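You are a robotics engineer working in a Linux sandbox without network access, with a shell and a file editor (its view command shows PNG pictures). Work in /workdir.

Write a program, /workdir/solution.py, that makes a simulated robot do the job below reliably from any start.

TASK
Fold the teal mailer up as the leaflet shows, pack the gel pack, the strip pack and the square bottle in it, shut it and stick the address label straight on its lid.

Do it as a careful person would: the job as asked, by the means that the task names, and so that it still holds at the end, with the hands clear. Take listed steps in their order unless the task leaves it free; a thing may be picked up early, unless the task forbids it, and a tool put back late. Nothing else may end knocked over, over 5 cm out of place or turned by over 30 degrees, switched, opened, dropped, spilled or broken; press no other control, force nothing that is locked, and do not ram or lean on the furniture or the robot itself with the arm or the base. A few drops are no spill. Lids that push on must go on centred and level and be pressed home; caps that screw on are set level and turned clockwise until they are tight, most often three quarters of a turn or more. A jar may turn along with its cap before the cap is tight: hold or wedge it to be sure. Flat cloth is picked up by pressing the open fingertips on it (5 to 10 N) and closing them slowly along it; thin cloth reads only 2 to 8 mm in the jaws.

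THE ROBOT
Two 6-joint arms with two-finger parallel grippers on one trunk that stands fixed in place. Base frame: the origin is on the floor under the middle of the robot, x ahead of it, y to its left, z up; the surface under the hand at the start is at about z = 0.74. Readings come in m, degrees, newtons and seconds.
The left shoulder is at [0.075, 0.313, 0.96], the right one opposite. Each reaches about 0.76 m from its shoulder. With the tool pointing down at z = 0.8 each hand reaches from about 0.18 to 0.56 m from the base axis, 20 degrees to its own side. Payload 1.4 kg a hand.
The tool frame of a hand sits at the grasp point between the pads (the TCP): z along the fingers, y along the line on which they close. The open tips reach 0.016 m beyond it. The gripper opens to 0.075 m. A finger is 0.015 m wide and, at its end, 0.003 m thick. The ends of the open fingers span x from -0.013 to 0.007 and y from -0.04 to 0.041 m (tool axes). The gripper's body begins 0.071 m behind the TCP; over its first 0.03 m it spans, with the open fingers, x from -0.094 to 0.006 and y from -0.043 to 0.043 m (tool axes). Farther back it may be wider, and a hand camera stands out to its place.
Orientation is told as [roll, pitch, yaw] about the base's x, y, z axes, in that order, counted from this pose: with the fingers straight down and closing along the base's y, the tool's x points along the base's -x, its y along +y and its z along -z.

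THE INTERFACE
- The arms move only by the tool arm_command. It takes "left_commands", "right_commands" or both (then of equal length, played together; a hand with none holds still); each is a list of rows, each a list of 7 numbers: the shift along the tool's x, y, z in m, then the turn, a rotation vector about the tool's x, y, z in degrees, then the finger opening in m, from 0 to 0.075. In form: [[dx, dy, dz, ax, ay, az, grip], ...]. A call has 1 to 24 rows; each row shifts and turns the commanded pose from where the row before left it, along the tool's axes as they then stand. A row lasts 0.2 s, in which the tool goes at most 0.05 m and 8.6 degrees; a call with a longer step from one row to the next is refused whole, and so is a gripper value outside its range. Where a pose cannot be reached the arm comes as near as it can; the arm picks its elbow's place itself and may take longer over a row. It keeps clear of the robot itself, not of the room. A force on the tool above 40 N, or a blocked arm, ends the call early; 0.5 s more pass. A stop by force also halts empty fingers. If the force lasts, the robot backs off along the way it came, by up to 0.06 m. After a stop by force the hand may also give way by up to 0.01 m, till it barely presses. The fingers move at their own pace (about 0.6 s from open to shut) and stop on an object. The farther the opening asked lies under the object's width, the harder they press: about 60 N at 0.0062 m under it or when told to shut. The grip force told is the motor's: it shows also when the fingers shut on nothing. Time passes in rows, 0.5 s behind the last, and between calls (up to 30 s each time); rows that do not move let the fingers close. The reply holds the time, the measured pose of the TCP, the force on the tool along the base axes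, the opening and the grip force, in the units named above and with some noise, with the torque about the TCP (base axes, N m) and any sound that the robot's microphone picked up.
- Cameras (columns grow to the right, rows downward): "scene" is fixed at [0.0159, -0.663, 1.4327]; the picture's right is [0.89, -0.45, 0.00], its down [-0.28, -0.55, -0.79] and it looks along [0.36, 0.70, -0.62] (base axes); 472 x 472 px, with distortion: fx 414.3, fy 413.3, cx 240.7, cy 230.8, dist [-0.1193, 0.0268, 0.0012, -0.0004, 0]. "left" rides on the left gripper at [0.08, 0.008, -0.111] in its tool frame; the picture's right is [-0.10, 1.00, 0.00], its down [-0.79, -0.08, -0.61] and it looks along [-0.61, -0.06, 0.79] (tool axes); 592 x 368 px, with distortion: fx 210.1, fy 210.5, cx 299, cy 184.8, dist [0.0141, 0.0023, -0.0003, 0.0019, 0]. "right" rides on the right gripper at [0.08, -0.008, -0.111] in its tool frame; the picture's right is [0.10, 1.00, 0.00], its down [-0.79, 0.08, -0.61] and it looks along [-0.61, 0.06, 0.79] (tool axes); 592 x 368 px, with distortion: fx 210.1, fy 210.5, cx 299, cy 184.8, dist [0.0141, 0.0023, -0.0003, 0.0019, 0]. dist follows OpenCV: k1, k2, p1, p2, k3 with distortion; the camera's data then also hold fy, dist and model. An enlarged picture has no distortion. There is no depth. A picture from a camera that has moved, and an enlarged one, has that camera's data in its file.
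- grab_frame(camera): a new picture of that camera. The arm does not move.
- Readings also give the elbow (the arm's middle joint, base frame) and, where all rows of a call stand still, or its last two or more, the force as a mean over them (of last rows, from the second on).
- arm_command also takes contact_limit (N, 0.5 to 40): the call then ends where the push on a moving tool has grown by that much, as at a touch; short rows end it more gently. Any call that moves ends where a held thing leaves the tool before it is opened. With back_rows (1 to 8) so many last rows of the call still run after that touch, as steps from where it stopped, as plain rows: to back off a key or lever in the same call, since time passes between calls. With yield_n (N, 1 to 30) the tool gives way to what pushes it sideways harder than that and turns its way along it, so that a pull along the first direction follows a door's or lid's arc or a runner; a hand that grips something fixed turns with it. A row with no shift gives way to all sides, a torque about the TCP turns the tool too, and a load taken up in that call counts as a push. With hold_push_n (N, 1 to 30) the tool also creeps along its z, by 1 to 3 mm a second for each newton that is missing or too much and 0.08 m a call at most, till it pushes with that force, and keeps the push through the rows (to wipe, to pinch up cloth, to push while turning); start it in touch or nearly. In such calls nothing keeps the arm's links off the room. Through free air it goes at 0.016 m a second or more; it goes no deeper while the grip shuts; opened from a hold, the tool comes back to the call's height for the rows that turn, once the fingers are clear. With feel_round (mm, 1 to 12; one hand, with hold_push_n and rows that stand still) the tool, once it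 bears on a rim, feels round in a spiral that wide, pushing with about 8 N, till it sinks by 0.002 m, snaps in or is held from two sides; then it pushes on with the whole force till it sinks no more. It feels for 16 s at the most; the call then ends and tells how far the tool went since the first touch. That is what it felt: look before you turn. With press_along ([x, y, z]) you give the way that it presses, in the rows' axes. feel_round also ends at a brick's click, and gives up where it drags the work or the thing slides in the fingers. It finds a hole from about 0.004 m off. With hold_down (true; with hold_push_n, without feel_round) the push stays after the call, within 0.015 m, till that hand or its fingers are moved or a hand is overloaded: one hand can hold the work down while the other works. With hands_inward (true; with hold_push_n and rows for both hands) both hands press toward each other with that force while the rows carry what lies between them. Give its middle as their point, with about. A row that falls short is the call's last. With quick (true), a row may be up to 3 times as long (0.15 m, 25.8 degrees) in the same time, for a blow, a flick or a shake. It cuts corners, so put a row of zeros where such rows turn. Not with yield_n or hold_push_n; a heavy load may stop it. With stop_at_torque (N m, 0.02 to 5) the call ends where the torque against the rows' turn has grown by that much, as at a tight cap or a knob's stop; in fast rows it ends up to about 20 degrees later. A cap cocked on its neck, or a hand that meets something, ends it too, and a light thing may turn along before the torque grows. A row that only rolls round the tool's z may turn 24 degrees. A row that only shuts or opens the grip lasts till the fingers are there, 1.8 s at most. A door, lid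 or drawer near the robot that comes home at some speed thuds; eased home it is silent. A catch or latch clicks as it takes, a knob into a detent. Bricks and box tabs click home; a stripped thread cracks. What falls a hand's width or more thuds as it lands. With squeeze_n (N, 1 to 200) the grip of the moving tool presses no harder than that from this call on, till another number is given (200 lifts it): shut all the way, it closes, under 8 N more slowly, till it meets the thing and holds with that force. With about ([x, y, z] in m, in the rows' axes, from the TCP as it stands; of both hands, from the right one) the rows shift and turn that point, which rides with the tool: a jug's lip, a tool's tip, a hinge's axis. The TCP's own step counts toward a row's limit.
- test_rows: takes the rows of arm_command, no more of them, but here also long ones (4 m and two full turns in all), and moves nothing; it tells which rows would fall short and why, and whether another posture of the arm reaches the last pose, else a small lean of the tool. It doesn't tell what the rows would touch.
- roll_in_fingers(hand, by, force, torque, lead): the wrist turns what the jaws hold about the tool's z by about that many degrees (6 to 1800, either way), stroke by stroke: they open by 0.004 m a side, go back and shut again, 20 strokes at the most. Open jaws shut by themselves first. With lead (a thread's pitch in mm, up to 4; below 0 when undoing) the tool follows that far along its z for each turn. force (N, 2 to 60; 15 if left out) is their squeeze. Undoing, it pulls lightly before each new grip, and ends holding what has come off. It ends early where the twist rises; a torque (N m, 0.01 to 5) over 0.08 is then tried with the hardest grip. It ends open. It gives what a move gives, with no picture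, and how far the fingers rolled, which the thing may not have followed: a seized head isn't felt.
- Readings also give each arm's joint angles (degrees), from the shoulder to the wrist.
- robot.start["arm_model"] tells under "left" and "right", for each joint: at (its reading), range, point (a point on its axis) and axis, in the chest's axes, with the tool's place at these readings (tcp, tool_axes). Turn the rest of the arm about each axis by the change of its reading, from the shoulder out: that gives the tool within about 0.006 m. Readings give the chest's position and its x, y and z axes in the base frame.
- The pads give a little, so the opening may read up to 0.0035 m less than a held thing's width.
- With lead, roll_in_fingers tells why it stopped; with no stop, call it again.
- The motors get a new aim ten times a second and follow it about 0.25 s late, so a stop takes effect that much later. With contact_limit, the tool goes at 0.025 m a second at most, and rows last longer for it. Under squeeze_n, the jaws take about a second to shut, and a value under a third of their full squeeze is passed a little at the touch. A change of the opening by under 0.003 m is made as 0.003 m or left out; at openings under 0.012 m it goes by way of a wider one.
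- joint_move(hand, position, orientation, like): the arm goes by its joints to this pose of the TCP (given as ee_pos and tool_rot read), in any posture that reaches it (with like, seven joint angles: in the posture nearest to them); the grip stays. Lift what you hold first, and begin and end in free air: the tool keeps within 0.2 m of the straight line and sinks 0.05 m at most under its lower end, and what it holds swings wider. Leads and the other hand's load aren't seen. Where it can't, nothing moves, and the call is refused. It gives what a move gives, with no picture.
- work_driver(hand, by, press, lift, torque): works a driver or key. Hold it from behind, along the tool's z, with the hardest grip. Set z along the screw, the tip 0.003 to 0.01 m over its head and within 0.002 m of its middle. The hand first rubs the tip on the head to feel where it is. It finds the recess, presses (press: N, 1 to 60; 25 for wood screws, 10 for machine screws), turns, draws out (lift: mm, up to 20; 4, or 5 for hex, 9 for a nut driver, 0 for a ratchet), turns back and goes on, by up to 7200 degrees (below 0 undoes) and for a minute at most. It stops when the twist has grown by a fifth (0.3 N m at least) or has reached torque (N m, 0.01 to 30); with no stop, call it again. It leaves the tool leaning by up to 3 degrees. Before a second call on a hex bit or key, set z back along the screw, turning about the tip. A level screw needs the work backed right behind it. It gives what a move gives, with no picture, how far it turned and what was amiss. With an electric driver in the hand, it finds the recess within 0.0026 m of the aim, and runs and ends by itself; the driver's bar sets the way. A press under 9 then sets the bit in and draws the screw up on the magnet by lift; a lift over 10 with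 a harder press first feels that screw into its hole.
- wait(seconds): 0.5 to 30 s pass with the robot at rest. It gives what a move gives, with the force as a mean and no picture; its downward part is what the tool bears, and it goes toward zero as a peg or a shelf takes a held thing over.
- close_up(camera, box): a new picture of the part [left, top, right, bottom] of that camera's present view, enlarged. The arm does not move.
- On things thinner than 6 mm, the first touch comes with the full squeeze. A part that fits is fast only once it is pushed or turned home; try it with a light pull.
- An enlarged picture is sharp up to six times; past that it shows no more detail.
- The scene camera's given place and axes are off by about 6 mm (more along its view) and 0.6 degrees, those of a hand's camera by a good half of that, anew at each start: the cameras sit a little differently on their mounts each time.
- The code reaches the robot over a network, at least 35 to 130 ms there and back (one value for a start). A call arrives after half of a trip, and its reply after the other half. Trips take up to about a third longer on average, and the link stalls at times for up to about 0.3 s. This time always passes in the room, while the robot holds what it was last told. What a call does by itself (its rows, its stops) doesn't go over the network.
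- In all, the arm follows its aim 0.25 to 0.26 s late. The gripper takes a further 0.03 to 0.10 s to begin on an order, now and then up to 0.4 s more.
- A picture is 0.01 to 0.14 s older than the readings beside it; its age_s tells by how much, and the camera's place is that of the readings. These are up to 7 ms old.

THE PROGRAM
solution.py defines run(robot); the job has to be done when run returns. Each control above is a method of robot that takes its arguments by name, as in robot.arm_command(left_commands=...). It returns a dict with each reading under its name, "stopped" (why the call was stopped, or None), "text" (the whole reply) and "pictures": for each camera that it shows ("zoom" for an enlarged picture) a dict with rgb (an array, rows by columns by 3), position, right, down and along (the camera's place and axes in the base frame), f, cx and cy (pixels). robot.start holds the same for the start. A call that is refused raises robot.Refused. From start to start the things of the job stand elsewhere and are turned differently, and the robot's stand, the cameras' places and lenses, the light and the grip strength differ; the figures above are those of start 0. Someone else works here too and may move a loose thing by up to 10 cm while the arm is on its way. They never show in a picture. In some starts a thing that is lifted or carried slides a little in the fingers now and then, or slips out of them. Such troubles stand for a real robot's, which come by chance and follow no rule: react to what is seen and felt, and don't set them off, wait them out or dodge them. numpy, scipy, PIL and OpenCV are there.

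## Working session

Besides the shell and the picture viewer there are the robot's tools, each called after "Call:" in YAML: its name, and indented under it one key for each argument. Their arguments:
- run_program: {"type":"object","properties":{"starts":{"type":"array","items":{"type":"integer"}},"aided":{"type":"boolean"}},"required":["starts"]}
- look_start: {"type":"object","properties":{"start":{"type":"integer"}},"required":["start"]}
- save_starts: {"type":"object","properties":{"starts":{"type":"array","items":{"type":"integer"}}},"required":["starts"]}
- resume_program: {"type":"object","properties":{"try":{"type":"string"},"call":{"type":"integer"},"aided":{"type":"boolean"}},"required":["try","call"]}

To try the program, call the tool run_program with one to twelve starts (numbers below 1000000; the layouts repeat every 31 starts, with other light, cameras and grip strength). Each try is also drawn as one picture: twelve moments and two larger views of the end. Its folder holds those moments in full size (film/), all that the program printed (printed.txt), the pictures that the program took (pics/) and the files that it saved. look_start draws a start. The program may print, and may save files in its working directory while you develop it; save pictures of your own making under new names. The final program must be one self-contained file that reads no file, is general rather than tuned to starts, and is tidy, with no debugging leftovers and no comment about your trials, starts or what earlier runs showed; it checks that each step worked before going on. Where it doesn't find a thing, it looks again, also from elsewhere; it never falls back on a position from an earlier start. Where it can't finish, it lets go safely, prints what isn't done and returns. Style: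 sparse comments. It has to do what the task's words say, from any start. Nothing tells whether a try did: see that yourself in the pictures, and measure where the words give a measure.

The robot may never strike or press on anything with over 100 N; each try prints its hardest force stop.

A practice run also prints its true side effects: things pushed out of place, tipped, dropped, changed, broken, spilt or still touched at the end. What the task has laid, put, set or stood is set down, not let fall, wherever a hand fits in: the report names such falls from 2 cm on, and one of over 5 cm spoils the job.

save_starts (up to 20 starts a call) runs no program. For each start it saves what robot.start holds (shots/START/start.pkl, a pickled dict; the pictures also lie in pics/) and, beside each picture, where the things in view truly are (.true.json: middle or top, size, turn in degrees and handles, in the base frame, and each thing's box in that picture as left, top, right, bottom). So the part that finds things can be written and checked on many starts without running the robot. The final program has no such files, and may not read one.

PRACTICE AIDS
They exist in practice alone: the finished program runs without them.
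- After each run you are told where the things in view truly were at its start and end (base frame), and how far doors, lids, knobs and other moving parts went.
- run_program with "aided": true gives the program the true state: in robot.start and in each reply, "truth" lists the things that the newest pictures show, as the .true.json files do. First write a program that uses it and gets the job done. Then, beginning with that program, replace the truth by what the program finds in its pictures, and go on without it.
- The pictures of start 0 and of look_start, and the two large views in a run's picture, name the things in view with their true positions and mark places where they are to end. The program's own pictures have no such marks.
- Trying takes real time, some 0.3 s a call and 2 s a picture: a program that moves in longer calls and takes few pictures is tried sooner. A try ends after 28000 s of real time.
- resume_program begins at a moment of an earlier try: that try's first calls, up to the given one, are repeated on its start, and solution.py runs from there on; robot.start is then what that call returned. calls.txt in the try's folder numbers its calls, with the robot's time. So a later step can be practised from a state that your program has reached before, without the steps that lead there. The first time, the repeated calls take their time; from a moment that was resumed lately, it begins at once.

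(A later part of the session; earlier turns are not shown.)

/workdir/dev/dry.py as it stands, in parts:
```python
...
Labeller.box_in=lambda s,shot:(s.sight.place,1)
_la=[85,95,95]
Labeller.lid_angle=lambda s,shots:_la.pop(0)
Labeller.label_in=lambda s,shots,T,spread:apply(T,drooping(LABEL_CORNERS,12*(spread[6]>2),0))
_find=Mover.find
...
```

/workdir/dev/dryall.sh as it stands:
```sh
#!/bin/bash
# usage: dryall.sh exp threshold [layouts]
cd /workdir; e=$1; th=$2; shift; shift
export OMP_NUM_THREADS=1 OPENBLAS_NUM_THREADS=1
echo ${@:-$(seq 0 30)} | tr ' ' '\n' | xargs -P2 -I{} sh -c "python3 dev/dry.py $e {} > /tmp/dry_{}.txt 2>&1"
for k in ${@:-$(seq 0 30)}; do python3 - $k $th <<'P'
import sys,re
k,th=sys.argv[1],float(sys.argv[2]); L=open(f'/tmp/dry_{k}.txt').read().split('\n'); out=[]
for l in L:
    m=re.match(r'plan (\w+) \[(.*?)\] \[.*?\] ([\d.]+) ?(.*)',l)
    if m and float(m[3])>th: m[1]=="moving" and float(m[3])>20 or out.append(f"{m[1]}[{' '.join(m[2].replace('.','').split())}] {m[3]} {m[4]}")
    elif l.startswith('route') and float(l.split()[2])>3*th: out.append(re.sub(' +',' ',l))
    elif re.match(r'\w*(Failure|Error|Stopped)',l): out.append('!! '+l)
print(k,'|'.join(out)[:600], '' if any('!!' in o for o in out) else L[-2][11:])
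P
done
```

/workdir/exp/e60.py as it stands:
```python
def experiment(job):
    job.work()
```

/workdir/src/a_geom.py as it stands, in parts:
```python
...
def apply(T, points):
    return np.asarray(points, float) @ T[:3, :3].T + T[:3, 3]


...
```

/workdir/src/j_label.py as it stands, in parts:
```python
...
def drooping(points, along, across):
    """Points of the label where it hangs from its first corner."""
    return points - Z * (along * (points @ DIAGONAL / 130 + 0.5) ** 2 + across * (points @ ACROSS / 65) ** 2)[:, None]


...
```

```bash
cd /workdir; cat src/j_label.py
```

```text
# ---------------------------------------------------------------- the label
# Its frame: y runs from the edge that stands off the feeder to the top of the text.

LABEL_PLACE = flat(20, 0, 0, 58.5)
LABEL_CORNERS = np.array([(46, -46, 0), (46, 46, 0), (-46, 46, 0), (-46, -46, 0)], float)
DIAGONAL, ACROSS = unit((-1, 1, 0)), unit((1, 1, 0))
SHUT_BOX = np.vstack([block((-99.8, 99.8), (-55.5, 55.5), (0,)), block((-99.8, 99.8), (-52.5, 55.5), (59.5,))])


def along_outline(corners, count=14):
    return np.vstack([np.linspace(a, b, count + 2)[1:-1] for a, b in zip(corners, np.roll(corners, -1, 0))])


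def filled(mask):
    """The largest part of a mask, without its holes."""
    out = np.zeros(mask.shape, 'u1')
    contours = cv2.findContours(mask.astype('u1'), cv2.RETR_EXTERNAL, cv2.CHAIN_APPROX_NONE)[0]
    return cv2.drawContours(out, sorted(contours, key=cv2.contourArea)[-1:], -1, 1, -1)


def label_pixels(shot, expected):
    """The bright patch at and round the place where the label is expected."""
    core, near = (np.zeros(shot.light.shape, 'u1') for _ in range(2))
    for mask, scale in ((core, 0.7), (near, 1.7)):
        corners = apply(expected, LABEL_CORNERS * scale)
        cv2.fillConvexPoly(mask, np.clip(shot.project(corners), -2000, 2000).astype('i4'), 1)
    white = shot.kinds['white'] & (shot.masked < 0.5)
    if (white & (core > 0)).sum() < 0.1 * core.sum() + 1:
        return core * 0
    bright = cv2.blur(shot.light, (3, 3)) > 0.8 * np.percentile(shot.light[white & (core > 0)], 70)
    patch = shot.kinds['white'] & morph(morph(bright, cv2.MORPH_OPEN, 2), cv2.MORPH_CLOSE, 17) & (near > 0)
    count, parts = cv2.connectedComponents(morph(patch, cv2.MORPH_OPEN, 13).astype('u1'))
    return filled(parts == 1 + np.bincount(parts[core > 0], minlength=count + 1)[1:].argmax())


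def fit_outline(views, outline, spread):
    """Values that lay an outline on the masks' borders in the views (shot, mask, hidden), and the share that agrees."""
    fields = [cv2.blur(cv2.distanceTransform(1 - mask, cv2.DIST_L2, 5) - cv2.distanceTransform(mask, cv2.DIST_L2, 5), (3, 3))
              for _, mask, _ in views]

    def misses(u):
        points = outline(u * spread)
        return np.concatenate([sample(field, shot.project(points)) * apply(inv(shot.T), points)[:, 2] / shot.picture['f']
                               for (shot, _, _), field in zip(views, fields)])

    u = np.zeros(len(spread))
    for reach in (16, 12, 8, 6, 4, 3, 2, 1.5, 1.5):
        shown = np.concatenate([shot.within(uv) & (sample(hidden, uv) < 0.5)
                                for shot, _, hidden in views for uv in [shot.project(outline(u * spread))]])
        r, J = misses(u), slopes(misses, u)
        w = shown / (1 + (r / reach) ** 2) ** 2 / reach ** 2
        u = u - np.linalg.solve(np.eye(len(u)) + J.T @ (J * w[:, None]), u + J.T @ (w * r))
    return u * spread, (abs(misses(u))[shown] < 2).sum() / max(shown.sum(), len(shown) / 2)


def drooping(points, along, across):
    """Points of the label where it hangs from its first corner."""
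    return points - Z * (along * (points @ DIAGONAL / 130 + 0.5) ** 2 + across * (points @ ACROSS / 65) ** 2)[:, None]


class Corner:
    """A pinch on the right corner of the label's free edge."""
    AT, SLOPE = vec(33, -31, 0), 27

    def __init__(self, flip, slant, bend):
        self.bend = bend
        self.ahead = vec(-sin(slant), cos(slant), 0)
        self.local = pose(self.AT, np.c_[np.cross(flip * Z, self.ahead), flip * Z, self.ahead])

    def lifting(self, label, bend, shift, grip=0):
        """The corner bent up, and moved along and off the label."""
        return Aim(label @ pose((0, *shift)) @ about(self.AT + Y * 16, X * -bend) @ self.local, grip, touch=(LABEL,))

    def reaching(self, label, back):
        """The open fingers level with the label's free edge."""
        aim = self.lifting(label, self.bend, (-16 * (1 - cos(self.bend)), -16 * sin(self.bend) + 3), 28)
        aim.T = shifted(aim.T, label[:3, :3] @ self.ahead * -back)
        return aim

    def peeling(self, label):
        return [self.lifting(label, bend, shift)
                for bend, shift in ((45, (0, 3)), (55, (10, 22)), (55, (25, 50)), (48, (30, 85)), (40, (25, 120)))]

    def over(self, lid, height):
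        """The held label's pose, with the pinch this high over its place and the drooping top edge level."""
        return shifted(lid, Z * height) @ about(self.AT, X * -self.SLOPE) @ about(self.AT, Y * 5)


class Labeller(Packer):
    # Over the lid: the left fingertips' x, y and height, and the hand's yaw and lean.
    VIEWS = (20, 0, 170, 90, 22), (-90, 10, 150, 70, 25)
    LAID = 9

    def on_lid(self, x, y, z, yaw, lean, toward=0, press=0):
        return Aim(self.sight.place @ hand((x, y, z), yaw, lean, toward), 0, -Z * press, touch=NAMES)

    def box_in(self, shot):
        """Where the shut mailer stands by one picture, and the share of its outline that agrees."""
        place = self.sight.place
        rim = along_outline(SHUT_BOX[cv2.convexHull(shot.project(apply(place, SHUT_BOX)).astype('f4'), returnPoints=False)[:, 0]])
        hidden = np.maximum(shot.masked, morph(shot.label, cv2.MORPH_DILATE, 9))
        mask = filled(morph(shot.card + shot.label > 0, cv2.MORPH_CLOSE, 13))
        values, share = fit_outline([(shot, mask, hidden)], lambda v: apply(place @ flat(*v), rim), vec(8, 8, 4, 1.5))
        return place @ flat(*values), share

    def watch(self, label):
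        """Two pictures of the shut mailer from above; each camera's pose is put right by the mailer's outline."""
        def viewing(*values):
            return [{self.left: self.on_lid(*values)}]

        shots, places = [], []
        for view in self.VIEWS:
            self.travel(self.left, self.plan_scenes(viewing, view, (20, 15, 20, 20, 15))[0][self.left], rest=2)
            shot = self.sight.zoom('left', apply(self.sight.place, np.vstack([SHUT_BOX, SHUT_BOX * (0.8, 1, 2)])), 14)
            self.finder.sort_pixels(shot)
            keep_shots(self, 'watch', [shot])
            shot.label = label_pixels(shot, self.sight.place @ LABEL_PLACE if label is None else label)
            place, share = self.box_in(shot)
            log('box', share, (inv(self.sight.place) @ place)[:3, 3], bearing((inv(self.sight.place) @ place)[:, 0]))
            if share < 0.4:
                return None
            shots.append(shot)
            places.append(place)
        self.sight.expect_place(blend(*places, 0.5), 2)
        for shot, place in zip(shots, places):
            shot.T = self.sight.place @ inv(place) @ shot.T
        return shots

    def watch_box(self, label=None):
        for _ in range(3):
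            shots = self.watch(label)
            if shots:
                return shots
            self.sight.expect_place(self.covering([self.sight.shoot('left'), self.sight.shoot('scene')]), 6)
        raise Failure('the mailer does not look shut')

    def lid_angle(self, shots):
        """The fold of the lid at which its print looks alike from both sides."""
        def likeness(angle):
            points = apply(self.lid_frame(angle), block(np.arange(-92, -25, 0.7), np.arange(135, 210, 0.7), (-HALF,)))
            return np.corrcoef([sample(shot.light, shot.project(points)) for shot in shots])[0, 1]

        return max(range(60, 100), key=likeness)

    def press_lid(self, x, most):
        """Presses on the lid near its front edge, rocking a little, till it is down."""
        arm = self.right

        def pressing(yaw, lean, toward):
            return [{arm: self.on_lid(x, -34, z, yaw, lean, toward, press)} for z, press in ((115, 0), (85, 0), (59.5, 5))]

        above, near, down = (scene[arm] for scene in self.plan_scenes(pressing, (90, 12, 180), (60, 12, 60)))
        self.travel(arm, above, near)
        self.go(arm, down, speed=30, rest=2)
        for press in np.linspace(7, most, 3):
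            if arm.at[2, 3] > TABLE + 62:
                self.go(arm, *[Aim(shifted(down.T, self.way(d)), 0, -Z * press * share) for d, share in (
                    (X * 9, 0.5), (X * -9, 1), (Y * 9, 0.5), (Y * -6, 1), (Y * 0, 1))], speed=40, rest=3)
                snap(self, 'repress', ('left',), arm=arm)
        self.go(arm, down, rest=10)
        self.go(arm, near, above, speed=60)
        self.park(arm)

    def make_sure_shut(self):
        for x, most in ((0, 12), (-45, 15), (45, 18), (0, 22), (None, None)):
            angle = self.lid_angle(self.watch_box())
            log('lid', angle, ang('lid'))
            if angle > 90:
                return
            if x is None or angle < 68:
                raise Failure('the lid does not go down')
            self.park(self.left)
            self.press_lid(x, most)

    def label_in(self, shots, expected, spread):
        """The label's frame and corners as the pictures show them, or None."""
        def frame(v):
            return turned @ about(Corner.AT, v[3:6]) @ pose(v[:3])

        rim, views = along_outline(LABEL_CORNERS), [(shot, shot.label, shot.masked) for shot in shots]
        for angle in (0, -15, 15, -30, 30):
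            turned = expected @ about(Corner.AT, Z * angle)
            values, share = fit_outline(views, lambda v: apply(frame(v), drooping(rim, *v[6:])), spread)
            log('label', angle, share, values)
            if share > 0.55:
                return frame(values), apply(frame(values), drooping(LABEL_CORNERS, *values[6:]))

    def spot_label(self):
        arm = self.right
        for _ in range(3):
            old = self.places[LABEL]
            ahead = bearing(old[:3, 3] - (60, -300, 0))
            self.travel(arm, Aim(in_reach(arm, hand(old[:3, 3] + Z * 70, ahead, 8)), 75), rest=2)
            shots = [self.glance(arm)]
            keep_shots(self, 'feeder', shots)
            if not self.find(LABEL, shots, old):
                self.seek(arm, LABEL)
            elif np.linalg.norm((self.places[LABEL] - old)[:3, 3]) < 30:
                return self.places[LABEL]
        raise Failure('the label is not to be seen')

    def nudged(self, angle):
        return self.sight.place @ about(X * -140, Z * angle)

    def nudge(self, angle):
        """The open fingers push the shut mailer by its front edge, away from the robot and round to the left."""
        arm = self.left
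        aims = [Aim(self.nudged(a) @ hand((15, y, z), 90), 75) for a, y, z in (
            (0, -90, 90), (0, -90, 44), *((a, -71, 44) for a in np.linspace(0, angle, 5)), (angle, -88, 44), (angle, -95, 95))]
        self.travel(arm, aims[0])
        self.go(arm, *aims[1:], speed=35)
        self.sight.expect_place(self.nudged(angle), 8)
        self.watch_box()
        log('nudged', angle, err(self))
        self.park(arm)

    def peel_label(self):
        arm, label = self.right, self.spot_label()

        def labelling(flip, slant, bend, angle=0):
            corner = Corner(flip, slant, bend)
            laid = corner.over(self.nudged(abs(angle)) @ LABEL_PLACE, self.LAID) @ corner.local
            return [{arm: aim} for aim in (corner.reaching(label, 45), corner.reaching(label, 0), *corner.peeling(label)[-3::2],
                                           Aim(shifted(laid, Z * 80), 0), Aim(laid, 0, touch=NAMES),
                                           Aim(backed(laid, 35), 12, touch=NAMES))]

        for _ in range(2):
            angle = abs(self.plan(labelling, (5, 32, 1), (32, 12, 27), SIGNS[1], strict=False)[-1])
            if angle > 3:
                self.nudge(min(angle + 4, 27))
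                label = self.spot_label()
        corner = Corner(*self.plan(labelling, (5, 32), (32, 12), SIGNS[1]))
        self.travel(arm, corner.reaching(label, 45), rest=2)
        self.go(arm, corner.reaching(label, 0), speed=60, rest=2)
        snap(self, 'reached', ('right',), arm=arm)
        self.go(arm, corner.lifting(label, corner.bend, (0, -3)), rest=3)
        self.go(arm, *corner.peeling(label), speed=30, rest=2)
        snap(self, 'peeled', ('right',), arm=arm)
        hover = corner.over(self.sight.place @ LABEL_PLACE, 75) @ corner.local
        self.go(arm, *joint_line(arm, arm.goal, shifted(hover, Z * 45)), hover, speed=100, rest=2)
        return corner

    def lay_label(self, corner):
        """Brings the label's top edge over its place, sets it down there and lowers the rest; False if none is held."""
        arm = self.right
        for left in range(5, -1, -1):
            held = arm.at @ inv(corner.local)
            seen = self.label_in(self.watch_box(held @ about(Corner.AT, ACROSS * -12)), held, vec(8, 8, 5, 10, 10, 10, 15, 8))
            if seen is None:
                return False
            (frame, corners), lid = seen, self.sight.place @ LABEL_PLACE
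            edge, pivot = corners[1:3].mean(0), apply(lid, Y * 46)
            level = self.way(Y) * np.degrees(unit(corners[1] - corners[2])[2])
            # Lying flat, the label will be turned as its frame is twisted about the upright.
            *_, z, w = Rotation.from_matrix(lid[:3, :3].T @ turn(level) @ frame[:3, :3]).as_quat()
            twist = level + Z * (1.2 - wrap(2 * bearing((w, z))))
            start, pinch = pose(pivot - edge) @ about(edge, twist) @ arm.at, apply(inv(frame), arm.at[:3, 3])
            log('hover', apply(inv(lid), corners).ravel(), self.sight.place[:3, :3].T @ twist, pinch, label_truth(self))
            if not left or np.linalg.norm((pivot - edge)[:2]) < 2.5 and np.linalg.norm(twist) < 1.5 and edge[2] < pivot[2] + 18:
                break
            self.go(arm, shifted(start, Z * 11), speed=40, rest=2)
        save(self, 'hover')
        self.go(arm, shifted(start, Z * 6), start, speed=15, rest=1)
        snap(self, 'touch', ('left',), arm=arm); log(label_truth(self))
        ends = [(x, np.hypot(46 - y, z), bearing((46 - y, z)))
                for x, y, z in (apply(inv(lid), start[:3, 3]), (pinch[0] - 0.7, pinch[1] + 1, self.LAID))]
        self.go(arm, *[pose(apply(lid, (x, 46 - r * cos(a), r * sin(a))), start) for x, r, a in np.linspace(*ends, 7)],
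                speed=20, rest=2)
        snap(self, 'laid', ('left',), arm=arm); log(label_truth(self))
        return True

    def release_label(self):
        arm, helper = self.right, self.left

        def pinning(yaw, lean, toward):
            return [{helper: self.on_lid(10, 8, z, yaw, lean, toward, press)} for z, press in ((95, 0), (66, 0), (58.5, 7))]

        above, near, pinned = (scene[helper] for scene in self.plan_scenes(pinning, (60, 22, 20), (50, 15, 50)))
        self.travel(helper, above, near)
        self.go(helper, pinned.T, pinned, speed=25, rest=1)
        self.go(arm, Aim(shifted(arm.goal, Z * 4), 12), rest=3)
        snap(self, 'open', ('left',), arm=arm)
        self.go(arm, backed(arm.goal, 35), speed=40)
        snap(self, 'out', ('left',), arm=arm); log(label_truth(self))
        self.go(arm, shifted(arm.goal, Z * 50))
        self.go(helper, pinned.T, above, speed=60)

    def smooth_label(self):
        """One hand holds the mailer down while the other strokes the label, from its middle outward."""
        arm, holder = self.right, self.left

        def stroking(lean, yaw, own_lean, toward):
            held = self.on_lid(-68, 0, 58.5, yaw, own_lean, toward, 11)
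            return [{holder: held, arm: self.on_lid(x, y, 58.5, 90, lean, 180, 4)} for x, y in ((-20, 0), (60, 38), (60, -38))]

        lean, *stance = self.plan(stroking, (15, 70, 28, 0), (12, 40, 12, 40))
        held = stroking(lean, *stance)[0][holder]
        self.travel(holder, Aim(shifted(held.T, Z * 35), 0), shifted(held.T, Z * 8))
        self.go(holder, held.T, held, speed=30)
        middle = self.on_lid(20, 0, 58.5, 90, lean, 180).T
        self.travel(arm, Aim(shifted(middle, Z * 35), 0))
        for s in (1, -1):
            self.go(arm, shifted(middle, Z * 8), middle, speed=50)
            lanes = [(20 + 40 * x * (-1) ** k, s * 12.5 * k) for k in range(4) for x in (1, -1)]
            self.go(arm, *[self.on_lid(x, y, 58.5, 90, lean, 180, 4) for x, y in [(20, 0)] + lanes], speed=50)
            snap(self, 'wiped', ('left',), arm=arm); log(label_truth(self))
            self.go(arm, arm.goal, shifted(arm.goal, Z * 25), speed=60)
        self.go(holder, held.T, shifted(held.T, Z * 35), speed=60)
        self.park(arm)

    def stick_label(self):
        for _ in range(3):
            if self.lay_label(self.peel_label()):
                break
            self.park(self.right)
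        else:
            raise Failure('the label does not come off its feeder')
        self.release_label()
        self.smooth_label()
        shots = self.watch_box()
        self.park(self.left)
        place = self.sight.place @ LABEL_PLACE
        seen = self.label_in(shots, place, vec(6, 6, 1, 1, 1, 5, 1, 1))
        if seen is None:
            raise Failure('the label is not to be seen on the lid')
        offset, skew = np.linalg.norm((inv(place) @ seen[0])[:2, 3]), bearing((inv(place) @ seen[0])[:, 0])
        log('done', (inv(place) @ seen[0])[:3, 3], skew, self.lid_angle(shots), label_truth(self))
        if abs(skew) > 4 or offset > 8:
            raise Failure(f'the label sits {offset:.0f} mm and {abs(skew):.0f} degrees off its place')


# ---------------------------------------------------------------- the job

class Job(Labeller):
    def stand_down(self):
        """Sets down what is carried, opens both hands and draws them back."""
        if self.carried:
            with suppress(Failure, self.robot.Refused):
                self.put_back(*self.carried)
        for arm in (self.left, self.right):
            with suppress(Failure, self.robot.Refused):
                self.go(arm, Aim(arm.at), Aim(arm.at, min(75, max(36, arm.width + 10))), rest=2, squeeze_n=200)
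        for arm in (self.left, self.right):
            with suppress(Failure, self.robot.Refused):
                self.go(arm, in_reach(arm, backed(arm.goal, 70)), speed=80)
                self.park(arm)

    def work(self):
        steps = [('find the things', self.survey), ('make room', self.make_room), ('fold the front wall', self.fold_front),
                 ('fold the back wall', self.fold_back), ('fold the side walls', self.fold_sides), ('pack', self.fill),
                 ('fold the lid in', self.close), ('see that it is shut', self.make_sure_shut),
                 ('stick the label straight', self.stick_label)]
        for k, (_, step) in enumerate(steps):
            try:
                step()
                save(self, step.__name__)
            except (Failure, self.robot.Refused) as trouble:
                log(traceback.format_exc())
                print(f'Stopped: {trouble}. Not done: {", ".join(name for name, _ in steps[k:])}.')
                return self.stand_down()
        print('The mailer is folded, packed, shut and labelled.')


def run(robot):
    Job(robot).work()
```

```bash
cd /workdir; python3 - <<'P'
p='dev/dry.py'; s=open(p).read()
s=s.replace("Labeller.label_in=lambda s,shots,T,spread:apply(T,drooping(LABEL_CORNERS,12*(spread[6]>2),0))","Labeller.label_in=lambda s,shots,T,spread:(T,apply(T,drooping(LABEL_CORNERS,12*(spread[6]>2),0)))")
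s=s.replace("_la=[85,95,95]\nLabeller.lid_angle=lambda s,shots:_la.pop(0)","_la=[85]\nLabeller.lid_angle=lambda s,shots:_la.pop(0) if _la else 95")
open(p,'w').write(s)
P
export OMP_NUM_THREADS=1; time python3 dev/dry.py exp/e60.py 15 2>&1 | cut -c1-200 | tail -40
```

```text
plan packing [180.  43.] [  8.  33. 158.  12.  15.  50.] 0.0 
plan taking [-11. -30.] [ 63.  70. 161.  13.   3.  50.] 0.7 
plan taking [-1. 55. 35.] [ 24. 179. 233.  17.  20.  50.] 0.63 
plan combing [ -1. 162.  37.] [  6.  74. 214.  22.  11.  50.] 0.0 
plan combing [  1. 161.  38.] [  6.  65. 202.  22.  10.  50.] 0.0 
route left 3.28 [  3.  99. 268.  50.  13.  50.] 12 6l.reach[ -6.  59.  43.  85. -42.   9.]=3 7l.reach[ -5.  61.  43.  85. -44.  19.]=3 8l.reach[ -3.  63.  45.  85. -45.  30.]=3 9l.reach[ -1.  63.  48.
plan combing [ 1. 24. 21.] [ 6. 87. 93. 50.  7. 41.] 0.0 
effort 5.0
effort 5.0
effort 5.0
effort 5.0
effort 5.0
effort 5.0
effort 5.0
effort 4.94
effort 4.74
plan viewing [ 20.   0. 170.  90.  22.] [ 26. 205. 225.  50.  50.  50.] 0.0 
plan viewing [-90.  10. 150.  70.  25.] [ 32. 183. 208.  50.  50.  50.] 0.0 
plan pressing [ 90.  12. 180.] [ 32. 100. 119.  50.  50.  50.] 0.0 
plan viewing [ 20.   0. 170.  90.  22.] [ 26. 205. 225.  50.  50.  50.] 0.0 
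plan viewing [-90.  10. 150.  70.  25.] [ 32. 183. 208.  50.  50.  50.] 0.0 
plan labelling [ 1.  9. 32.  6.] [ 6. 46. 20. 50. 50. 50.] 0.0 
plan viewing [ 20.   0. 170.  90.  22.] [ 27. 205. 240.  50.  50.  50.] 0.0 
plan viewing [-90.  10. 150.  70.  25.] [ 37. 183. 206.  50.  50.  50.] 0.0 
nudged 10.15 
plan labelling [ 1.  5. 32.  1.] [10. 50. 37. 50. 50. 50.] 0.0 
plan labelling [ 1.  5. 32.] [ 8. 50. 33. 50. 50. 50.] 0.0 
plan viewing [ 20.   0. 170.  90.  22.] [ 27. 205. 240.  50.  50.  50.] 0.0 
plan viewing [-90.  10. 150.  70.  25.] [ 37. 183. 206.  50.  50.  50.] 0.0 
hover [ 46.  -44.9  80.8  45.7  35.7  36.4 -46.7  35.3  35.5 -46.  -42.6  85.3] [0.  0.5 2.3] [ 33. -31.  -0.] 
plan viewing [ 20.   0. 170.  90.  22.] [ 27. 205. 240.  50.  50.  50.] 0.0 
plan viewing [-90.  10. 150.  70.  25.] [ 37. 183. 206.  50.  50.  50.] 0.0 
hover [ 50.  -32.5  55.4  46.2  48.1  11.  -46.2  43.9  11.  -41.8 -33.8  60.7] [ 0.  0. -0.] [ 33. -31.   0.] 
plan pinning [60. 22. 20.] [ 48.  94. 144.  50.  50.  28.] 0.0 
plan stroking [18. 80. 31.  9.] [ 24.  87. 116.  50.  50.  19.] 0.0 
plan viewing [ 20.   0. 170.  90.  22.] [ 27. 205. 240.  50.  50.  50.] 0.0 
plan viewing [-90.  10. 150.  70.  25.] [ 37. 183. 206.  50.  50.  50.] 0.0 
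done [0. 0. 0.] 0.0 95 
The mailer is folded, packed, shut and labelled.
robot time 827 cpu 32.0
real	0m32.786s
user	0m32.271s
sys	0m0.338s
```

```bash
cd /workdir; cat src/a_geom.py src/b_arm.py src/e_job.py
```

```text
"""Folds the teal mailer, packs it, shuts it and labels it. Lengths in mm, angles in degrees."""
import itertools
import re
from contextlib import suppress

import cv2
import numpy as np
from scipy.optimize import least_squares
from scipy.spatial import ConvexHull, cKDTree
from scipy.spatial.transform import Rotation

X, Y, Z = np.eye(3)
DOWN = np.diag([-1.0, 1.0, -1.0])
TABLE = 740.0
SIGNS = {count: list(itertools.product((1, -1), repeat=count)) for count in (1, 2, 3)}


class Failure(Exception):
    pass


class NoRoom(Failure):
    pass


# ---------------------------------------------------------------- geometry

def vec(*a):
    return np.array(a, float)


def unit(v):
    v = np.asarray(v, float)
    return v / np.maximum(np.linalg.norm(v, axis=-1, keepdims=True), 1e-12)


def sin(a):
    return np.sin(np.radians(a))


def cos(a):
    return np.cos(np.radians(a))


def bearing(v):
    return float(np.degrees(np.arctan2(v[1], v[0])))


def wrap(a, period=360.0):
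    return (a + period / 2) % period - period / 2


def turn(rotvec):
    return cv2.Rodrigues(np.radians(np.asarray(rotvec, float)))[0]


def rotvec(R):
    return Rotation.from_matrix(R[:3, :3]).as_rotvec(degrees=True)


def pose(p=(0, 0, 0), R=None):
    T = np.eye(4)
    T[:3, 3] = p
    if R is not None:
        T[:3, :3] = R[:3, :3]
    return T


def inv(T):
    return pose(-T[:3, :3].T @ T[:3, 3], T[:3, :3].T)


def apply(T, points):
    return np.asarray(points, float) @ T[:3, :3].T + T[:3, 3]


def about(point, rv):
    R = turn(rv)
    return pose(point - R @ point, R)


def flat(x, y, yaw, z=TABLE):
    return pose((x, y, z), turn(Z * yaw))


def shifted(T, d):
    return pose(T[:3, 3] + d, T)


def blend(A, B, t):
    return pose(A[:3, 3] + t * (B[:3, 3] - A[:3, 3]), A[:3, :3] @ turn(t * rotvec(inv(A) @ B)))


# ---------------------------------------------------------------- arms

WRIST = vec(-44.0, 0, -166.3)
TIP = vec(0, 0, 16.0)
UPPER, FORE, FORE_RISE, DROP = 264.0, np.hypot(245, 60), bearing((245, 60)), 74.0
LOW = vec(-140, -88, 20, -88, -88, -118)
HIGH = vec(140, 118, 175, 88, 88, 118)
STIFFNESS = vec(80, 80, 80, 10, 11, 10) * np.radians(1000)
FRICTION = vec(0.24, 0.54, 0.45, 0.31, 0.37, 0.33)
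SIDE = {'left': 1, 'right': -1}


def forward(side, q):
    """Pose of the fingertips for joint angles q."""
    pitch, rise = q[1] + q[2] + q[3] - 180, 90 + FORE_RISE - q[1] - q[2]
    r = 20 + UPPER * sin(q[1]) + FORE * cos(rise) - DROP * sin(pitch)
    z = 960 + UPPER * cos(q[1]) + FORE * sin(rise) - DROP * cos(pitch)
    R = turn(Z * q[0]) @ turn(Y * pitch) @ turn(X * q[4]) @ turn(Z * q[5]) @ DOWN
    return pose(vec(60 + r * cos(q[0]), 300 * side + r * sin(q[0]), z) + R @ (TIP - WRIST), R)


def inverse(side, T):
    """Joint angles for a fingertip pose, and the room left to the nearest limit."""
    w = apply(T, WRIST - TIP) - (60, 300 * side, 960)
    swing = bearing(w)
    R = turn(-Z * swing) @ T[:3, :3] @ DOWN
    pitch = bearing((R[2, 2], R[0, 2]))
    lean = -np.degrees(np.arcsin(np.clip(R[1, 2], -1, 1)))
    r, z = np.hypot(w[0], w[1]) - 20 + DROP * sin(pitch), w[2] + DROP * cos(pitch)
    d = np.hypot(r, z)
    up = bearing((r, z)) + np.degrees(np.arccos(min(1, (UPPER ** 2 + d * d - FORE ** 2) / (2 * UPPER * d))))
    rise = bearing((r - UPPER * cos(up), z - UPPER * sin(up)))
    q = vec(swing, 90 - up, FORE_RISE + up - rise, pitch + 90 - FORE_RISE + rise, lean, bearing((R[1, 1], R[1, 0])))
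    return q, min((q - LOW).min(), (HIGH - q).min()) + min(0, UPPER + FORE - d)


def levers(side, q):
    """The torque on each joint for a unit push of the fingertips along x, y and z."""
    return np.array([forward(side, q + d)[:3, 3] - forward(side, q)[:3, 3] for d in np.eye(6) / 100]) * np.degrees(100)


def axes(side, q):
    return np.array([rotvec(forward(side, q + d) @ inv(forward(side, q))) for d in np.eye(6) / 100]) * 100


def bent(side, T, push):
    """The pose to command so that the fingertips push like this at T."""
    q = inverse(side, T)[0]
    return forward(side, q + levers(side, q) @ push / STIFFNESS)


class Aim:
    """A waypoint: the fingertips' pose, opening and push, the folds that have changed by then, and what may be touched."""

    def __init__(self, T, grip=None, push=(0, 0, 0), folds=None, touch=(), twist=(0, 0, 0)):
        self.T, self.grip, self.folds, self.touch, self.holds_on = T, grip, folds or {}, touch, False
        self.push, self.twist = np.array(push, float), np.array(twist, float)


class Arm:
    """One arm. Its poses are those of the point between the fingertips."""

    def __init__(self, name, reading):
        self.name, self.side = name, SIDE[name]
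        self.bias, self.slack, self.strayed = np.zeros(6), np.zeros(6), False
        self.note(reading)
        self.grip = min(75.0, self.width)
        self.restart(self.read)

    def note(self, reading):
        R = Rotation.from_euler('xyz', reading[self.name + '_tool_rot'], degrees=True).as_matrix() @ DOWN
        self.read = pose(np.array(reading[self.name + '_ee_pos']) * 1000, R) @ pose(TIP)
        self.width = reading[self.name + '_grip_width'] * 1000

    def restart(self, T):
        self.sent, self.wanted, self.push, self.twist = T, T, np.zeros(3), np.zeros(3)

    def to_true(self, T, bias=None):
        q = inverse(self.side, T)[0]
        return forward(self.side, q + (self.bias if bias is None else bias)) @ inv(forward(self.side, q)) @ T

    def to_read(self, T):
        return self.to_true(T, -self.bias)

    def room(self, T):
        return inverse(self.side, self.to_read(T))[1]

    @property
    def at(self):
        return self.to_true(self.read)

    @property
    def goal(self):
        return self.to_true(self.wanted)

    @property
    def lag(self):
        return np.linalg.norm((self.wanted - self.read)[:3, 3])

    @property
    def force(self):
        """The push of the fingertips, from how far the soft joints have given."""
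        q = inverse(self.side, self.read)[0]
        given = inverse(self.side, self.sent)[0] - q
        A = levers(self.side, q) / (STIFFNESS * FRICTION)[:, None]
        return np.linalg.lstsq(A, given / FRICTION, rcond=None)[0]

    def stiffness(self, along):
        return 1 / (np.square(levers(self.side, inverse(self.side, self.read)[0]) @ along) / STIFFNESS).sum() / np.radians(1)

    def push_for(self, shift):
        """How much more push it takes to make up for this shift of the fingertips."""
        J = levers(self.side, inverse(self.side, self.read)[0])
        return np.linalg.solve(J.T @ (J / STIFFNESS[:, None]) * np.radians(1), shift)

    def commands(self, stations):
        """Poses to command so that the joints, with their give and friction, pass through these stations."""
        last, out = inverse(self.side, self.read)[0], []
        for T, grip, (push, twist) in stations:
            q, room = inverse(self.side, T)
            if room < -12:
                raise Failure(f'the {self.name} arm cannot reach far enough')
            self.slack, last = np.clip(self.slack + (q - last) / 0.25, -1, 1), q
            give = levers(self.side, q) @ push / STIFFNESS if push.any() else 0
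            give = give + (axes(self.side, q) @ twist / STIFFNESS if twist.any() else 0)
            out.append((forward(self.side, np.clip(q + FRICTION * self.slack + give, LOW, HIGH)), grip))
        return out


def row(A, B, grip):
    step = pose(TIP) @ inv(A) @ B @ pose(-TIP)
    return [*map(float, step[:3, 3] / 1000), *map(float, rotvec(step)), float(np.clip(grip, 0, 75)) / 1000]


def rows_needed(A, B, speed, spin):
    step = row(A, B, 0)
    return max(np.linalg.norm(step[:3]) * 5000 / speed, np.linalg.norm(step[3:6]) * 5 / spin)


class Body:
    """Sends fingertip paths of one or both arms to the robot."""

    def __init__(self, robot):
        self.robot = robot
        self.left, self.right = Arm('left', robot.start), Arm('right', robot.start)
        self.clicks = 0

    def note(self, reply):
        for arm in (self.left, self.right):
            arm.note(reply)
            if reply['stopped']:
                arm.restart(arm.read)
                arm.strayed = True
        return self.hear(reply)

    def hear(self, reply):
        self.clicks += str(reply.get('heard')).count('click')
        return reply

    def move(self, paths, speed=150, spin=32, rest=0, again=2, **options):
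        """Plays lists of poses or aims (arm -> list) in step. Where card springs out of the fingers, it goes on."""
        stations = {arm: [(arm.wanted, arm.grip, np.array([arm.push, arm.twist]))] for arm in paths}
        count, leg_of_station, leg_of_row = max(map(len, paths.values())), [], []
        for k in range(count):
            legs, n = {}, 1
            for arm, path in paths.items():
                A, g, f = stations[arm][-1]
                aim = path[min(k, len(path) - 1)]
                aim = aim if isinstance(aim, Aim) else Aim(aim)
                B = arm.to_read(aim.T)
                n = max(n, rows_needed(A, B, speed, spin), np.linalg.norm(aim.push - f[0]) / 3)
                legs[arm] = A, B, g, g if aim.grip is None else aim.grip, f, np.array([aim.push, aim.twist])
            n = int(np.ceil(n - 1e-6))
            leg_of_station += [k] * n
            for arm, (A, B, g, h, f, e) in legs.items():
                stations[arm] += [(blend(A, B, t), g + (h - g) * t, f + (e - f) * t) for t in np.arange(1, n + 1) / n]
        tracks = {arm: [(arm.sent, arm.grip)] + arm.commands(s[1:] + s[-1:] * rest) for arm, s in stations.items()}
        rows, due = {arm: [] for arm in paths}, {arm: [] for arm in paths}
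        for i, k in enumerate(leg_of_station + [count - 1] * rest):
            n = int(max(rows_needed(t[i][0], t[i + 1][0], 240, 42) for t in tracks.values())) + 1
            leg_of_row += [k] * n
            for arm, t in tracks.items():
                steps = [blend(t[i][0], t[i + 1][0], j / n) for j in range(n + 1)]
                rows[arm] += [row(A, B, t[i + 1][1]) for A, B in zip(steps, steps[1:])]
                due[arm] += [stations[arm][:i + 2][-1][0]] * n
        for arm in paths:
            arm.sent, (arm.wanted, arm.grip, (arm.push, arm.twist)) = tracks[arm][-1][0], stations[arm][-1]
        holders = {other: [Aim(other.goal, other.grip, other.push)] for other in (self.left, self.right)
                   if other not in paths and other.push.any()}
        for i in range(0, len(leg_of_row), 24):
            part = {arm.name + '_commands': r[i:i + 24] for arm, r in rows.items()}
            reply = self.note(self.robot.arm_command(**part, **options))
            if reply['stopped']:
                if holders:
                    self.move(holders, again=0)
                slipped = re.findall(r'row (\d+).*left the tool', reply['stopped'])
                if slipped and again:
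                    done = min(i + int(slipped[0]), len(leg_of_row)) - 1
                    for arm in paths:
                        arm.grip = rows[arm][done][6] * 1000
                    remaining = {arm: path[min(leg_of_row[done], len(path) - 1):] for arm, path in paths.items()}
                    return self.move(remaining, speed, spin, rest, again - 1, **options)
                break
            for arm in paths:
                short = arm.name + ' hand out of reach' in reply['text']
                arm.strayed |= short
                if short and np.linalg.norm((due[arm][:i + 24][-1] - arm.read)[:3, 3]) > 30:
                    arm.restart(arm.read)
                    raise Failure(f'the {arm.name} hand cannot reach far enough')
        return reply

    def jump(self, arm, T):
        """A move by the joints, which also renews the commanded pose."""
        goal = arm.to_read(T)
        angles = Rotation.from_matrix(goal[:3, :3] @ DOWN).as_euler('xyz', degrees=True)
        try:
            reply = self.robot.joint_move(hand=arm.name, position=(apply(goal, -TIP) / 1000).tolist(),
                                          orientation=angles.tolist())
        except self.robot.Refused:
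            return False
        arm.restart(goal)
        arm.strayed = False
        return not self.note(reply)['stopped']


# ---------------------------------------------------------------- planning moves

def hand(p, yaw, lean=0.0, toward=None):
    """Fingertips at p, the sloping side of the fingers toward yaw, the tips leaning toward a bearing."""
    toward = yaw if toward is None else toward
    return pose(p, turn(vec(sin(toward), -cos(toward), 0) * lean) @ turn(Z * yaw) @ DOWN)


def sided(s, T):
    """A hand's pose in the mailer's frame, mirrored where s is -1."""
    return np.diag([s, 1, 1, 1]) @ T @ np.diag([1, s, 1, 1])


def backed(T, d):
    return T @ pose((0, 0, -d))


def in_reach(arm, T):
    """The pose, drawn toward the shoulder as far as the arm needs."""
    inward = unit((vec(60, 300 * arm.side, 0) - T[:3, 3]) * (1, 1, 0))
    return next((E for d in range(0, 200, 8) if arm.room(E := shifted(T, inward * d)) > 6), T)


def joint_line(arm, A, B):
    a, b = inverse(arm.side, A)[0], inverse(arm.side, B)[0]
    n = int(max(np.linalg.norm(A[:3, 3] - B[:3, 3]) / 28, abs(a - b).max() / 12)) + 1
    swept = [forward(arm.side, a + t * (b - a)) for t in np.arange(1, n) / n]
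    straight = [pose(p, T) for p, T in zip(np.linspace(A[:3, 3], B[:3, 3], n + 1)[1:], swept)]
    return (straight if all(arm.room(T) > 1 for T in straight) else swept) + [B]


class Mover:
    # The room wanted: to joint limits, the table, the trunk, things from casing and fingers, and the other arm.
    ROOM = vec(6, 12, 20, 12, 5, 20)
    edge = 0.0

    def __init__(self, robot):
        self.robot = robot
        self.body = Body(robot)
        self.left, self.right = self.body.left, self.body.right
        self.sight = Sight(robot, self.body)
        self.finder = Finder(self.sight)
        self.places, self.things, self.cards = {}, {}, {}

    def other(self, arm):
        return self.left if arm is self.right else self.right

    def go(self, arm, *path, **options):
        return self.body.move({arm: list(path)}, **options)

    def rest_pose(self, arm):
        return hand((300, 290 * arm.side, 940), -45 * arm.side, 25)

    def way(self, v, s=1):
        return self.sight.place[:3, :3] @ (vec(*v) * (s, 1, 1))

    def card(self, changes):
        """Points on each panel after these changes to the folds and the place."""
        folds = {**self.sight.folds, **changes}
        place = folds.pop('place', self.sight.place)
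        key = tuple(folds.values())
        if key not in self.cards:
            if len(self.cards) > 300:
                self.cards.clear()
            self.cards[key] = {name: apply(T, POINTS[name]) for name, T in frames(folds).items()}
        return {name: apply(place, points) for name, points in self.cards[key].items()}

    def obstacles(self, changes):
        return {name: p[p[:, 2] > TABLE + 8] for name, p in {**self.card(changes), **self.things}.items()}

    def crowding(self, changes):
        """How far the mailer would fall short of room to the things, the trunk and the table's edge."""
        card = np.vstack(list(self.card(changes).values()))[::3]
        gaps = [cKDTree(points).query(card, distance_upper_bound=60)[0].min() for points in self.things.values()]
        gaps += [card[:, 0].min() - 150, apply(changes['place'], block((-70, 70), (-54, 54), (0,)))[:, 0].min() - self.edge + 15]
        return np.maximum(0, 1 - np.array(gaps) / 25)

    def postures(self, arm, aim=None):
        """Where the arm is and, if it pushes, where it is commanded to be."""
        aim = aim or Aim(arm.goal, arm.grip, arm.push)
        poses = [aim.T] + ([bent(arm.side, aim.T, aim.push)] if np.linalg.norm(aim.push) > 3 else [])
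        return [Posture(arm.side, T, aim.grip) for T in poses]

    def room(self, scenes):
        """The room of each hand in each scene (arm -> aim); an arm that is left out stays where it is."""
        present, found = {arm: self.postures(arm) for arm in (self.left, self.right)}, []
        for scene in scenes:
            placed = {**present, **{arm: self.postures(arm, aim) for arm, aim in scene.items()}}
            apart = min(a.gap(b) for a in placed[self.left] for b in placed[self.right])
            parts = self.obstacles({k: v for aim in scene.values() for k, v in aim.folds.items()})
            for arm, aim in scene.items():
                me = placed[arm][0]
                firm, soft = (np.vstack([NOTHING] + [p for name, p in parts.items() if (name in aim.touch) == touched])
                              for touched in (False, True))
                casing, finger = hand_gaps(aim.T, aim.grip, NOTHING if aim.holds_on else firm)
                casing = min(casing, hand_gaps(aim.T, aim.grip, NOTHING if aim.holds_on else soft)[0])
                found.append((min(arm.room(p.T) for p in placed[arm]), me.table_gap(),
                              min(p.trunk_gap() for p in placed[arm]),
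                              min(casing, me.link_gap(firm), me.link_gap(soft)), finger, apart))
        return np.array(found)

    def wants(self, scenes):
        """How far the scenes fall short of the room wanted."""
        flips = 0
        for arm in (self.left, self.right):
            joints = [inverse(arm.side, scene[arm].T)[0][5] for scene in scenes if arm in scene]
            flips += (abs(np.diff(joints)) > 170).sum()
        moved = [self.crowding(aim.folds) for scene in scenes for aim in scene.values() if 'place' in aim.folds]
        return np.r_[np.ravel(moved), np.maximum(0, 1 - self.room(scenes) / self.ROOM).ravel(), 10.0 * flips]

    def plan(self, make, usual, spread, choices=((),), brush=12, strict=True):
        """Values near the usual ones, after one of the choices, for which the scenes from make have room."""
        def cost(choice, values):
            return np.square(self.wants(make(*choice, *values))).sum()

        found = []
        for choice in sorted(choices, key=lambda choice: cost(choice, usual)):
            values = search(lambda values: self.wants(make(*choice, *values)), usual, spread)
            found.append((cost(choice, values), (*choice, *values)))
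            if found[-1][0] < 0.3:
                break
        best = min(found)[1]
        least = self.room(make(*best)).min(0)
        log('plan', make.__name__, np.round(best), least.round(), min(found)[0], why(self, make(*best)))
        if strict and (least < (0, -2, -5, -brush, -brush, -8)).any():
            raise NoRoom('the hands have no room')
        return best

    def plan_scenes(self, make, *ranges):
        return make(*self.plan(make, *ranges))

    def route(self, arm, T, grip):
        """A clear way from where the hand is to T."""
        A, best = arm.goal, (np.inf, None)
        for rise, out in [(0, 0)] + [(r, o) for o in (0, 70, 150) for r in (30, 70, 120, 180, 240)]:
            tops = [pose((*E[:2, 3], max(E[2, 3], min(A[2, 3], T[2, 3]) + rise)), E) for E in (A, T)]
            tops = [shifted(E, (-out / 3, out * arm.side, 0)) for E in tops] if rise else []
            stops = [A, *tops, T]
            aims = [Aim(E, grip) for P, Q in zip(stops, stops[1:]) for E in joint_line(arm, P, Q)]
            cost = (rise + out) / 500 + 3 * np.square(self.wants([{arm: aim} for aim in aims])[:-7]).sum()
            if cost < best[0]:
                best = cost, aims
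            if best[0] < 0.3 + rise / 500:
                break
        if best[0] > 2:
            log('route', arm.name, best[0], self.room([{arm: aim} for aim in best[1]]).min(0).round(), len(best[1]), why(self, [{arm: aim} for aim in best[1]]))
        return best[1]

    def travel(self, arm, aim, *then, **options):
        if arm.strayed:
            self.body.jump(arm, arm.at)
        return self.go(arm, *self.route(arm, aim.T, aim.grip), *then, **options)

    def park(self, arm):
        self.travel(arm, Aim(self.rest_pose(arm), arm.grip), speed=200)

    def overview(self, arms):
        """Pictures of the table from above, ending in the rest pose."""
        shots = []
        for x, z, lean in ((300, 1010, 0), (470, 1000, 18), (None, None, None)):
            self.body.move({arm: [Aim(hand((x, 300 * arm.side, z), 0, lean) if x else self.rest_pose(arm), 0)]
                            for arm in arms}, speed=200, rest=1)
            shots += [self.sight.shoot(arm.name) for arm in arms]
        return shots

    def note_thing(self, name, place):
        self.places[name] = place
        if name == LABEL:
            self.things[name] = solid(place @ pose((0, 25, -FEEDER_TOP / 2)), (120, 143, FEEDER_TOP), 15)
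        else:
            self.things[name] = solid(place @ pose(Z * SIZES[name][2] / 2), SIZES[name])

    def find(self, name, shots, near=None):
        """Looks for a thing in the pictures: on its side of the table, or at a place and then round about it."""
        x, y, _ = np.moveaxis(GRID, 2, 0)
        table = (x > self.edge) & (x < 820) & (abs(y) < 600)
        if near is None:
            areas = [((y < -100) if name == LABEL else (y > -50), 0.45)]
        else:
            areas = [(np.hypot(x - near[0, 3], y - near[1, 3]) < reach, least) for reach, least in ((22, 0.7), (150, 0.45))]
        for area, least in areas:
            score, place = self.finder.search(name, shots, table & area, self.places)
            if score > least:
                fitted = self.finder.refine(name, shots, place)
                if np.linalg.norm((fitted - place)[:3, 3]) < 22:
                    self.note_thing(name, fitted)
                    log('find', name, score, off(name, fitted))
                    return True
        log('missed', name, score)
        return False

    def survey(self):
        arms = self.left, self.right
        shots = self.overview(arms) + [self.sight.shoot('scene')]
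        log('blank', self.sight.find_blank(shots[-3:]))
        for shot in shots[::-1][:3]:
            log('fit', self.sight.fit([shot], (24, 18, 12, 8, 5, 3, 3)))
        for arm in arms:
            self.calibrate(arm)
        for shot in shots:
            self.finder.sort_pixels(shot)
        keep_shots(self, 'survey', shots)
        self.edge, self.things['border'] = self.finder.free_table(shots)
        far = self.things['border'][(self.things['border'][:, 0] > self.edge + 300) & (abs(self.things['border'][:, 1]) < 450)]
        self.things['leaflet'] = np.vstack([far + (0.3 * z, 0, z) for z in range(15, 200, 25)])
        log('edge', self.edge, far[:, 0].min(), err(self))
        for name in SIZES:
            if not self.find(name, [shot for shot in shots if shot.camera == ('right' if name == LABEL else 'left')]):
                raise Failure(f'the {name} is not to be seen')

    def calibrate(self, arm):
        centre, s, tips = apply(self.sight.place, (0, 40, 0)), arm.side, False
        ahead = bearing(centre - (60, 300 * s, 0))
        for back, height, yaw, lean, toward in ((60, 110, 0, 25, 0), (30, 70, -60, 25, -40), (10, 60, 0, 15, 0),
                                                (50, 70, 70, 25, 50)):
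            p = centre + (-back * cos(ahead), -back * sin(ahead), height)
            self.go(arm, Aim(in_reach(arm, hand(p, ahead + s * yaw, lean, ahead + s * toward)), 0 if tips else 75), rest=1)
            tips = tips or self.sight.see_fingertips(arm)
            log('calib', tips, self.sight.fit([self.sight.shoot(arm.name)], (14, 10, 6, 4, 3)))
        self.go(arm, Aim(self.rest_pose(arm), 0))
```

```bash
cd /workdir; time dev/dryall.sh exp/e60.py 2 2>&1 | cut -c1-330
```

```text
0  829 cpu 21.0
1  751 cpu 23.6
2 rolling[33 399 41 -80] 7.23 1r.casing:wR=-3 1r.finger:wR=-7 809 cpu 20.5
3 rolling[33 430 118 -75] 7.31 1r.casing:wR=-3 1r.finger:wR=-7 794 cpu 25.4
4  826 cpu 41.2
5  839 cpu 26.8
6 rolling[33 478 98 -79] 7.32 1r.casing:wR=-3 1r.finger:wR=-7 818 cpu 24.5
7  824 cpu 38.7
8 bringing[-1 1 -1 62 2 361 -13 -46] 2.94 0l.trunk=-12 881 cpu 67.1
9  801 cpu 21.8
10 rolling[33 404 23 -75] 7.23 1r.casing:wR=-3 1r.finger:wR=-7 808 cpu 21.6
11 rolling[33 433 105 -77] 7.31 1r.casing:wR=-3 1r.finger:wR=-7 805 cpu 19.7
12 moving[0 180 29] 15.8 1l.reach[-12.  86.  14.  80.  29.  88.]=-9 2l.reach[-12.  81.  14.  84.  29.  88.]=-13|rolling[33 478 98 -79] 7.32 1r.casing:wR=-3 1r.finger:wR=-7 851 cpu 58.3
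13 rolling[33 433 105 -77] 7.31 1r.casing:wR=-3 1r.finger:wR=-7 817 cpu 19.4
14  812 cpu 34.7
15 rolling[33 478 98 -79] 7.32 1r.casing:wR=-3 1r.finger:wR=-7 827 cpu 32.4
16 rolling[33 403 20 -75] 7.23 1r.casing:wR=-3 1r.finger:wR=-7 831 cpu 31.1
17  826 cpu 40.8
18  836 cpu 28.6
19  799 cpu 19.0
20  825 cpu 39.8
21  825 cpu 42.1
22  807 cpu 19.0
23 moving[3 0 27] 5.54 2l.reach[-1. 81. 14. 84. 27. 88.]=-8 822 cpu 40.0
24  851 cpu 24.6
25  835 cpu 22.5
26  811 cpu 20.4
27  862 cpu 40.3
28 rolling[33 478 98 -79] 7.32 1r.casing:wR=-3 1r.finger:wR=-7 832 cpu 22.2
29 !! IndexError: list index out of range 
30 moving[0 180 42] 4.29 2l.reach[  5.  83.  14.  69. -40. -69.]=-6|rolling[33 476 152 -79] 7.21 1r.casing:wR=-3 1r.finger:wR=-7 797 cpu 67.8
real	8m41.900s
user	16m0.007s
sys	0m7.194s
```

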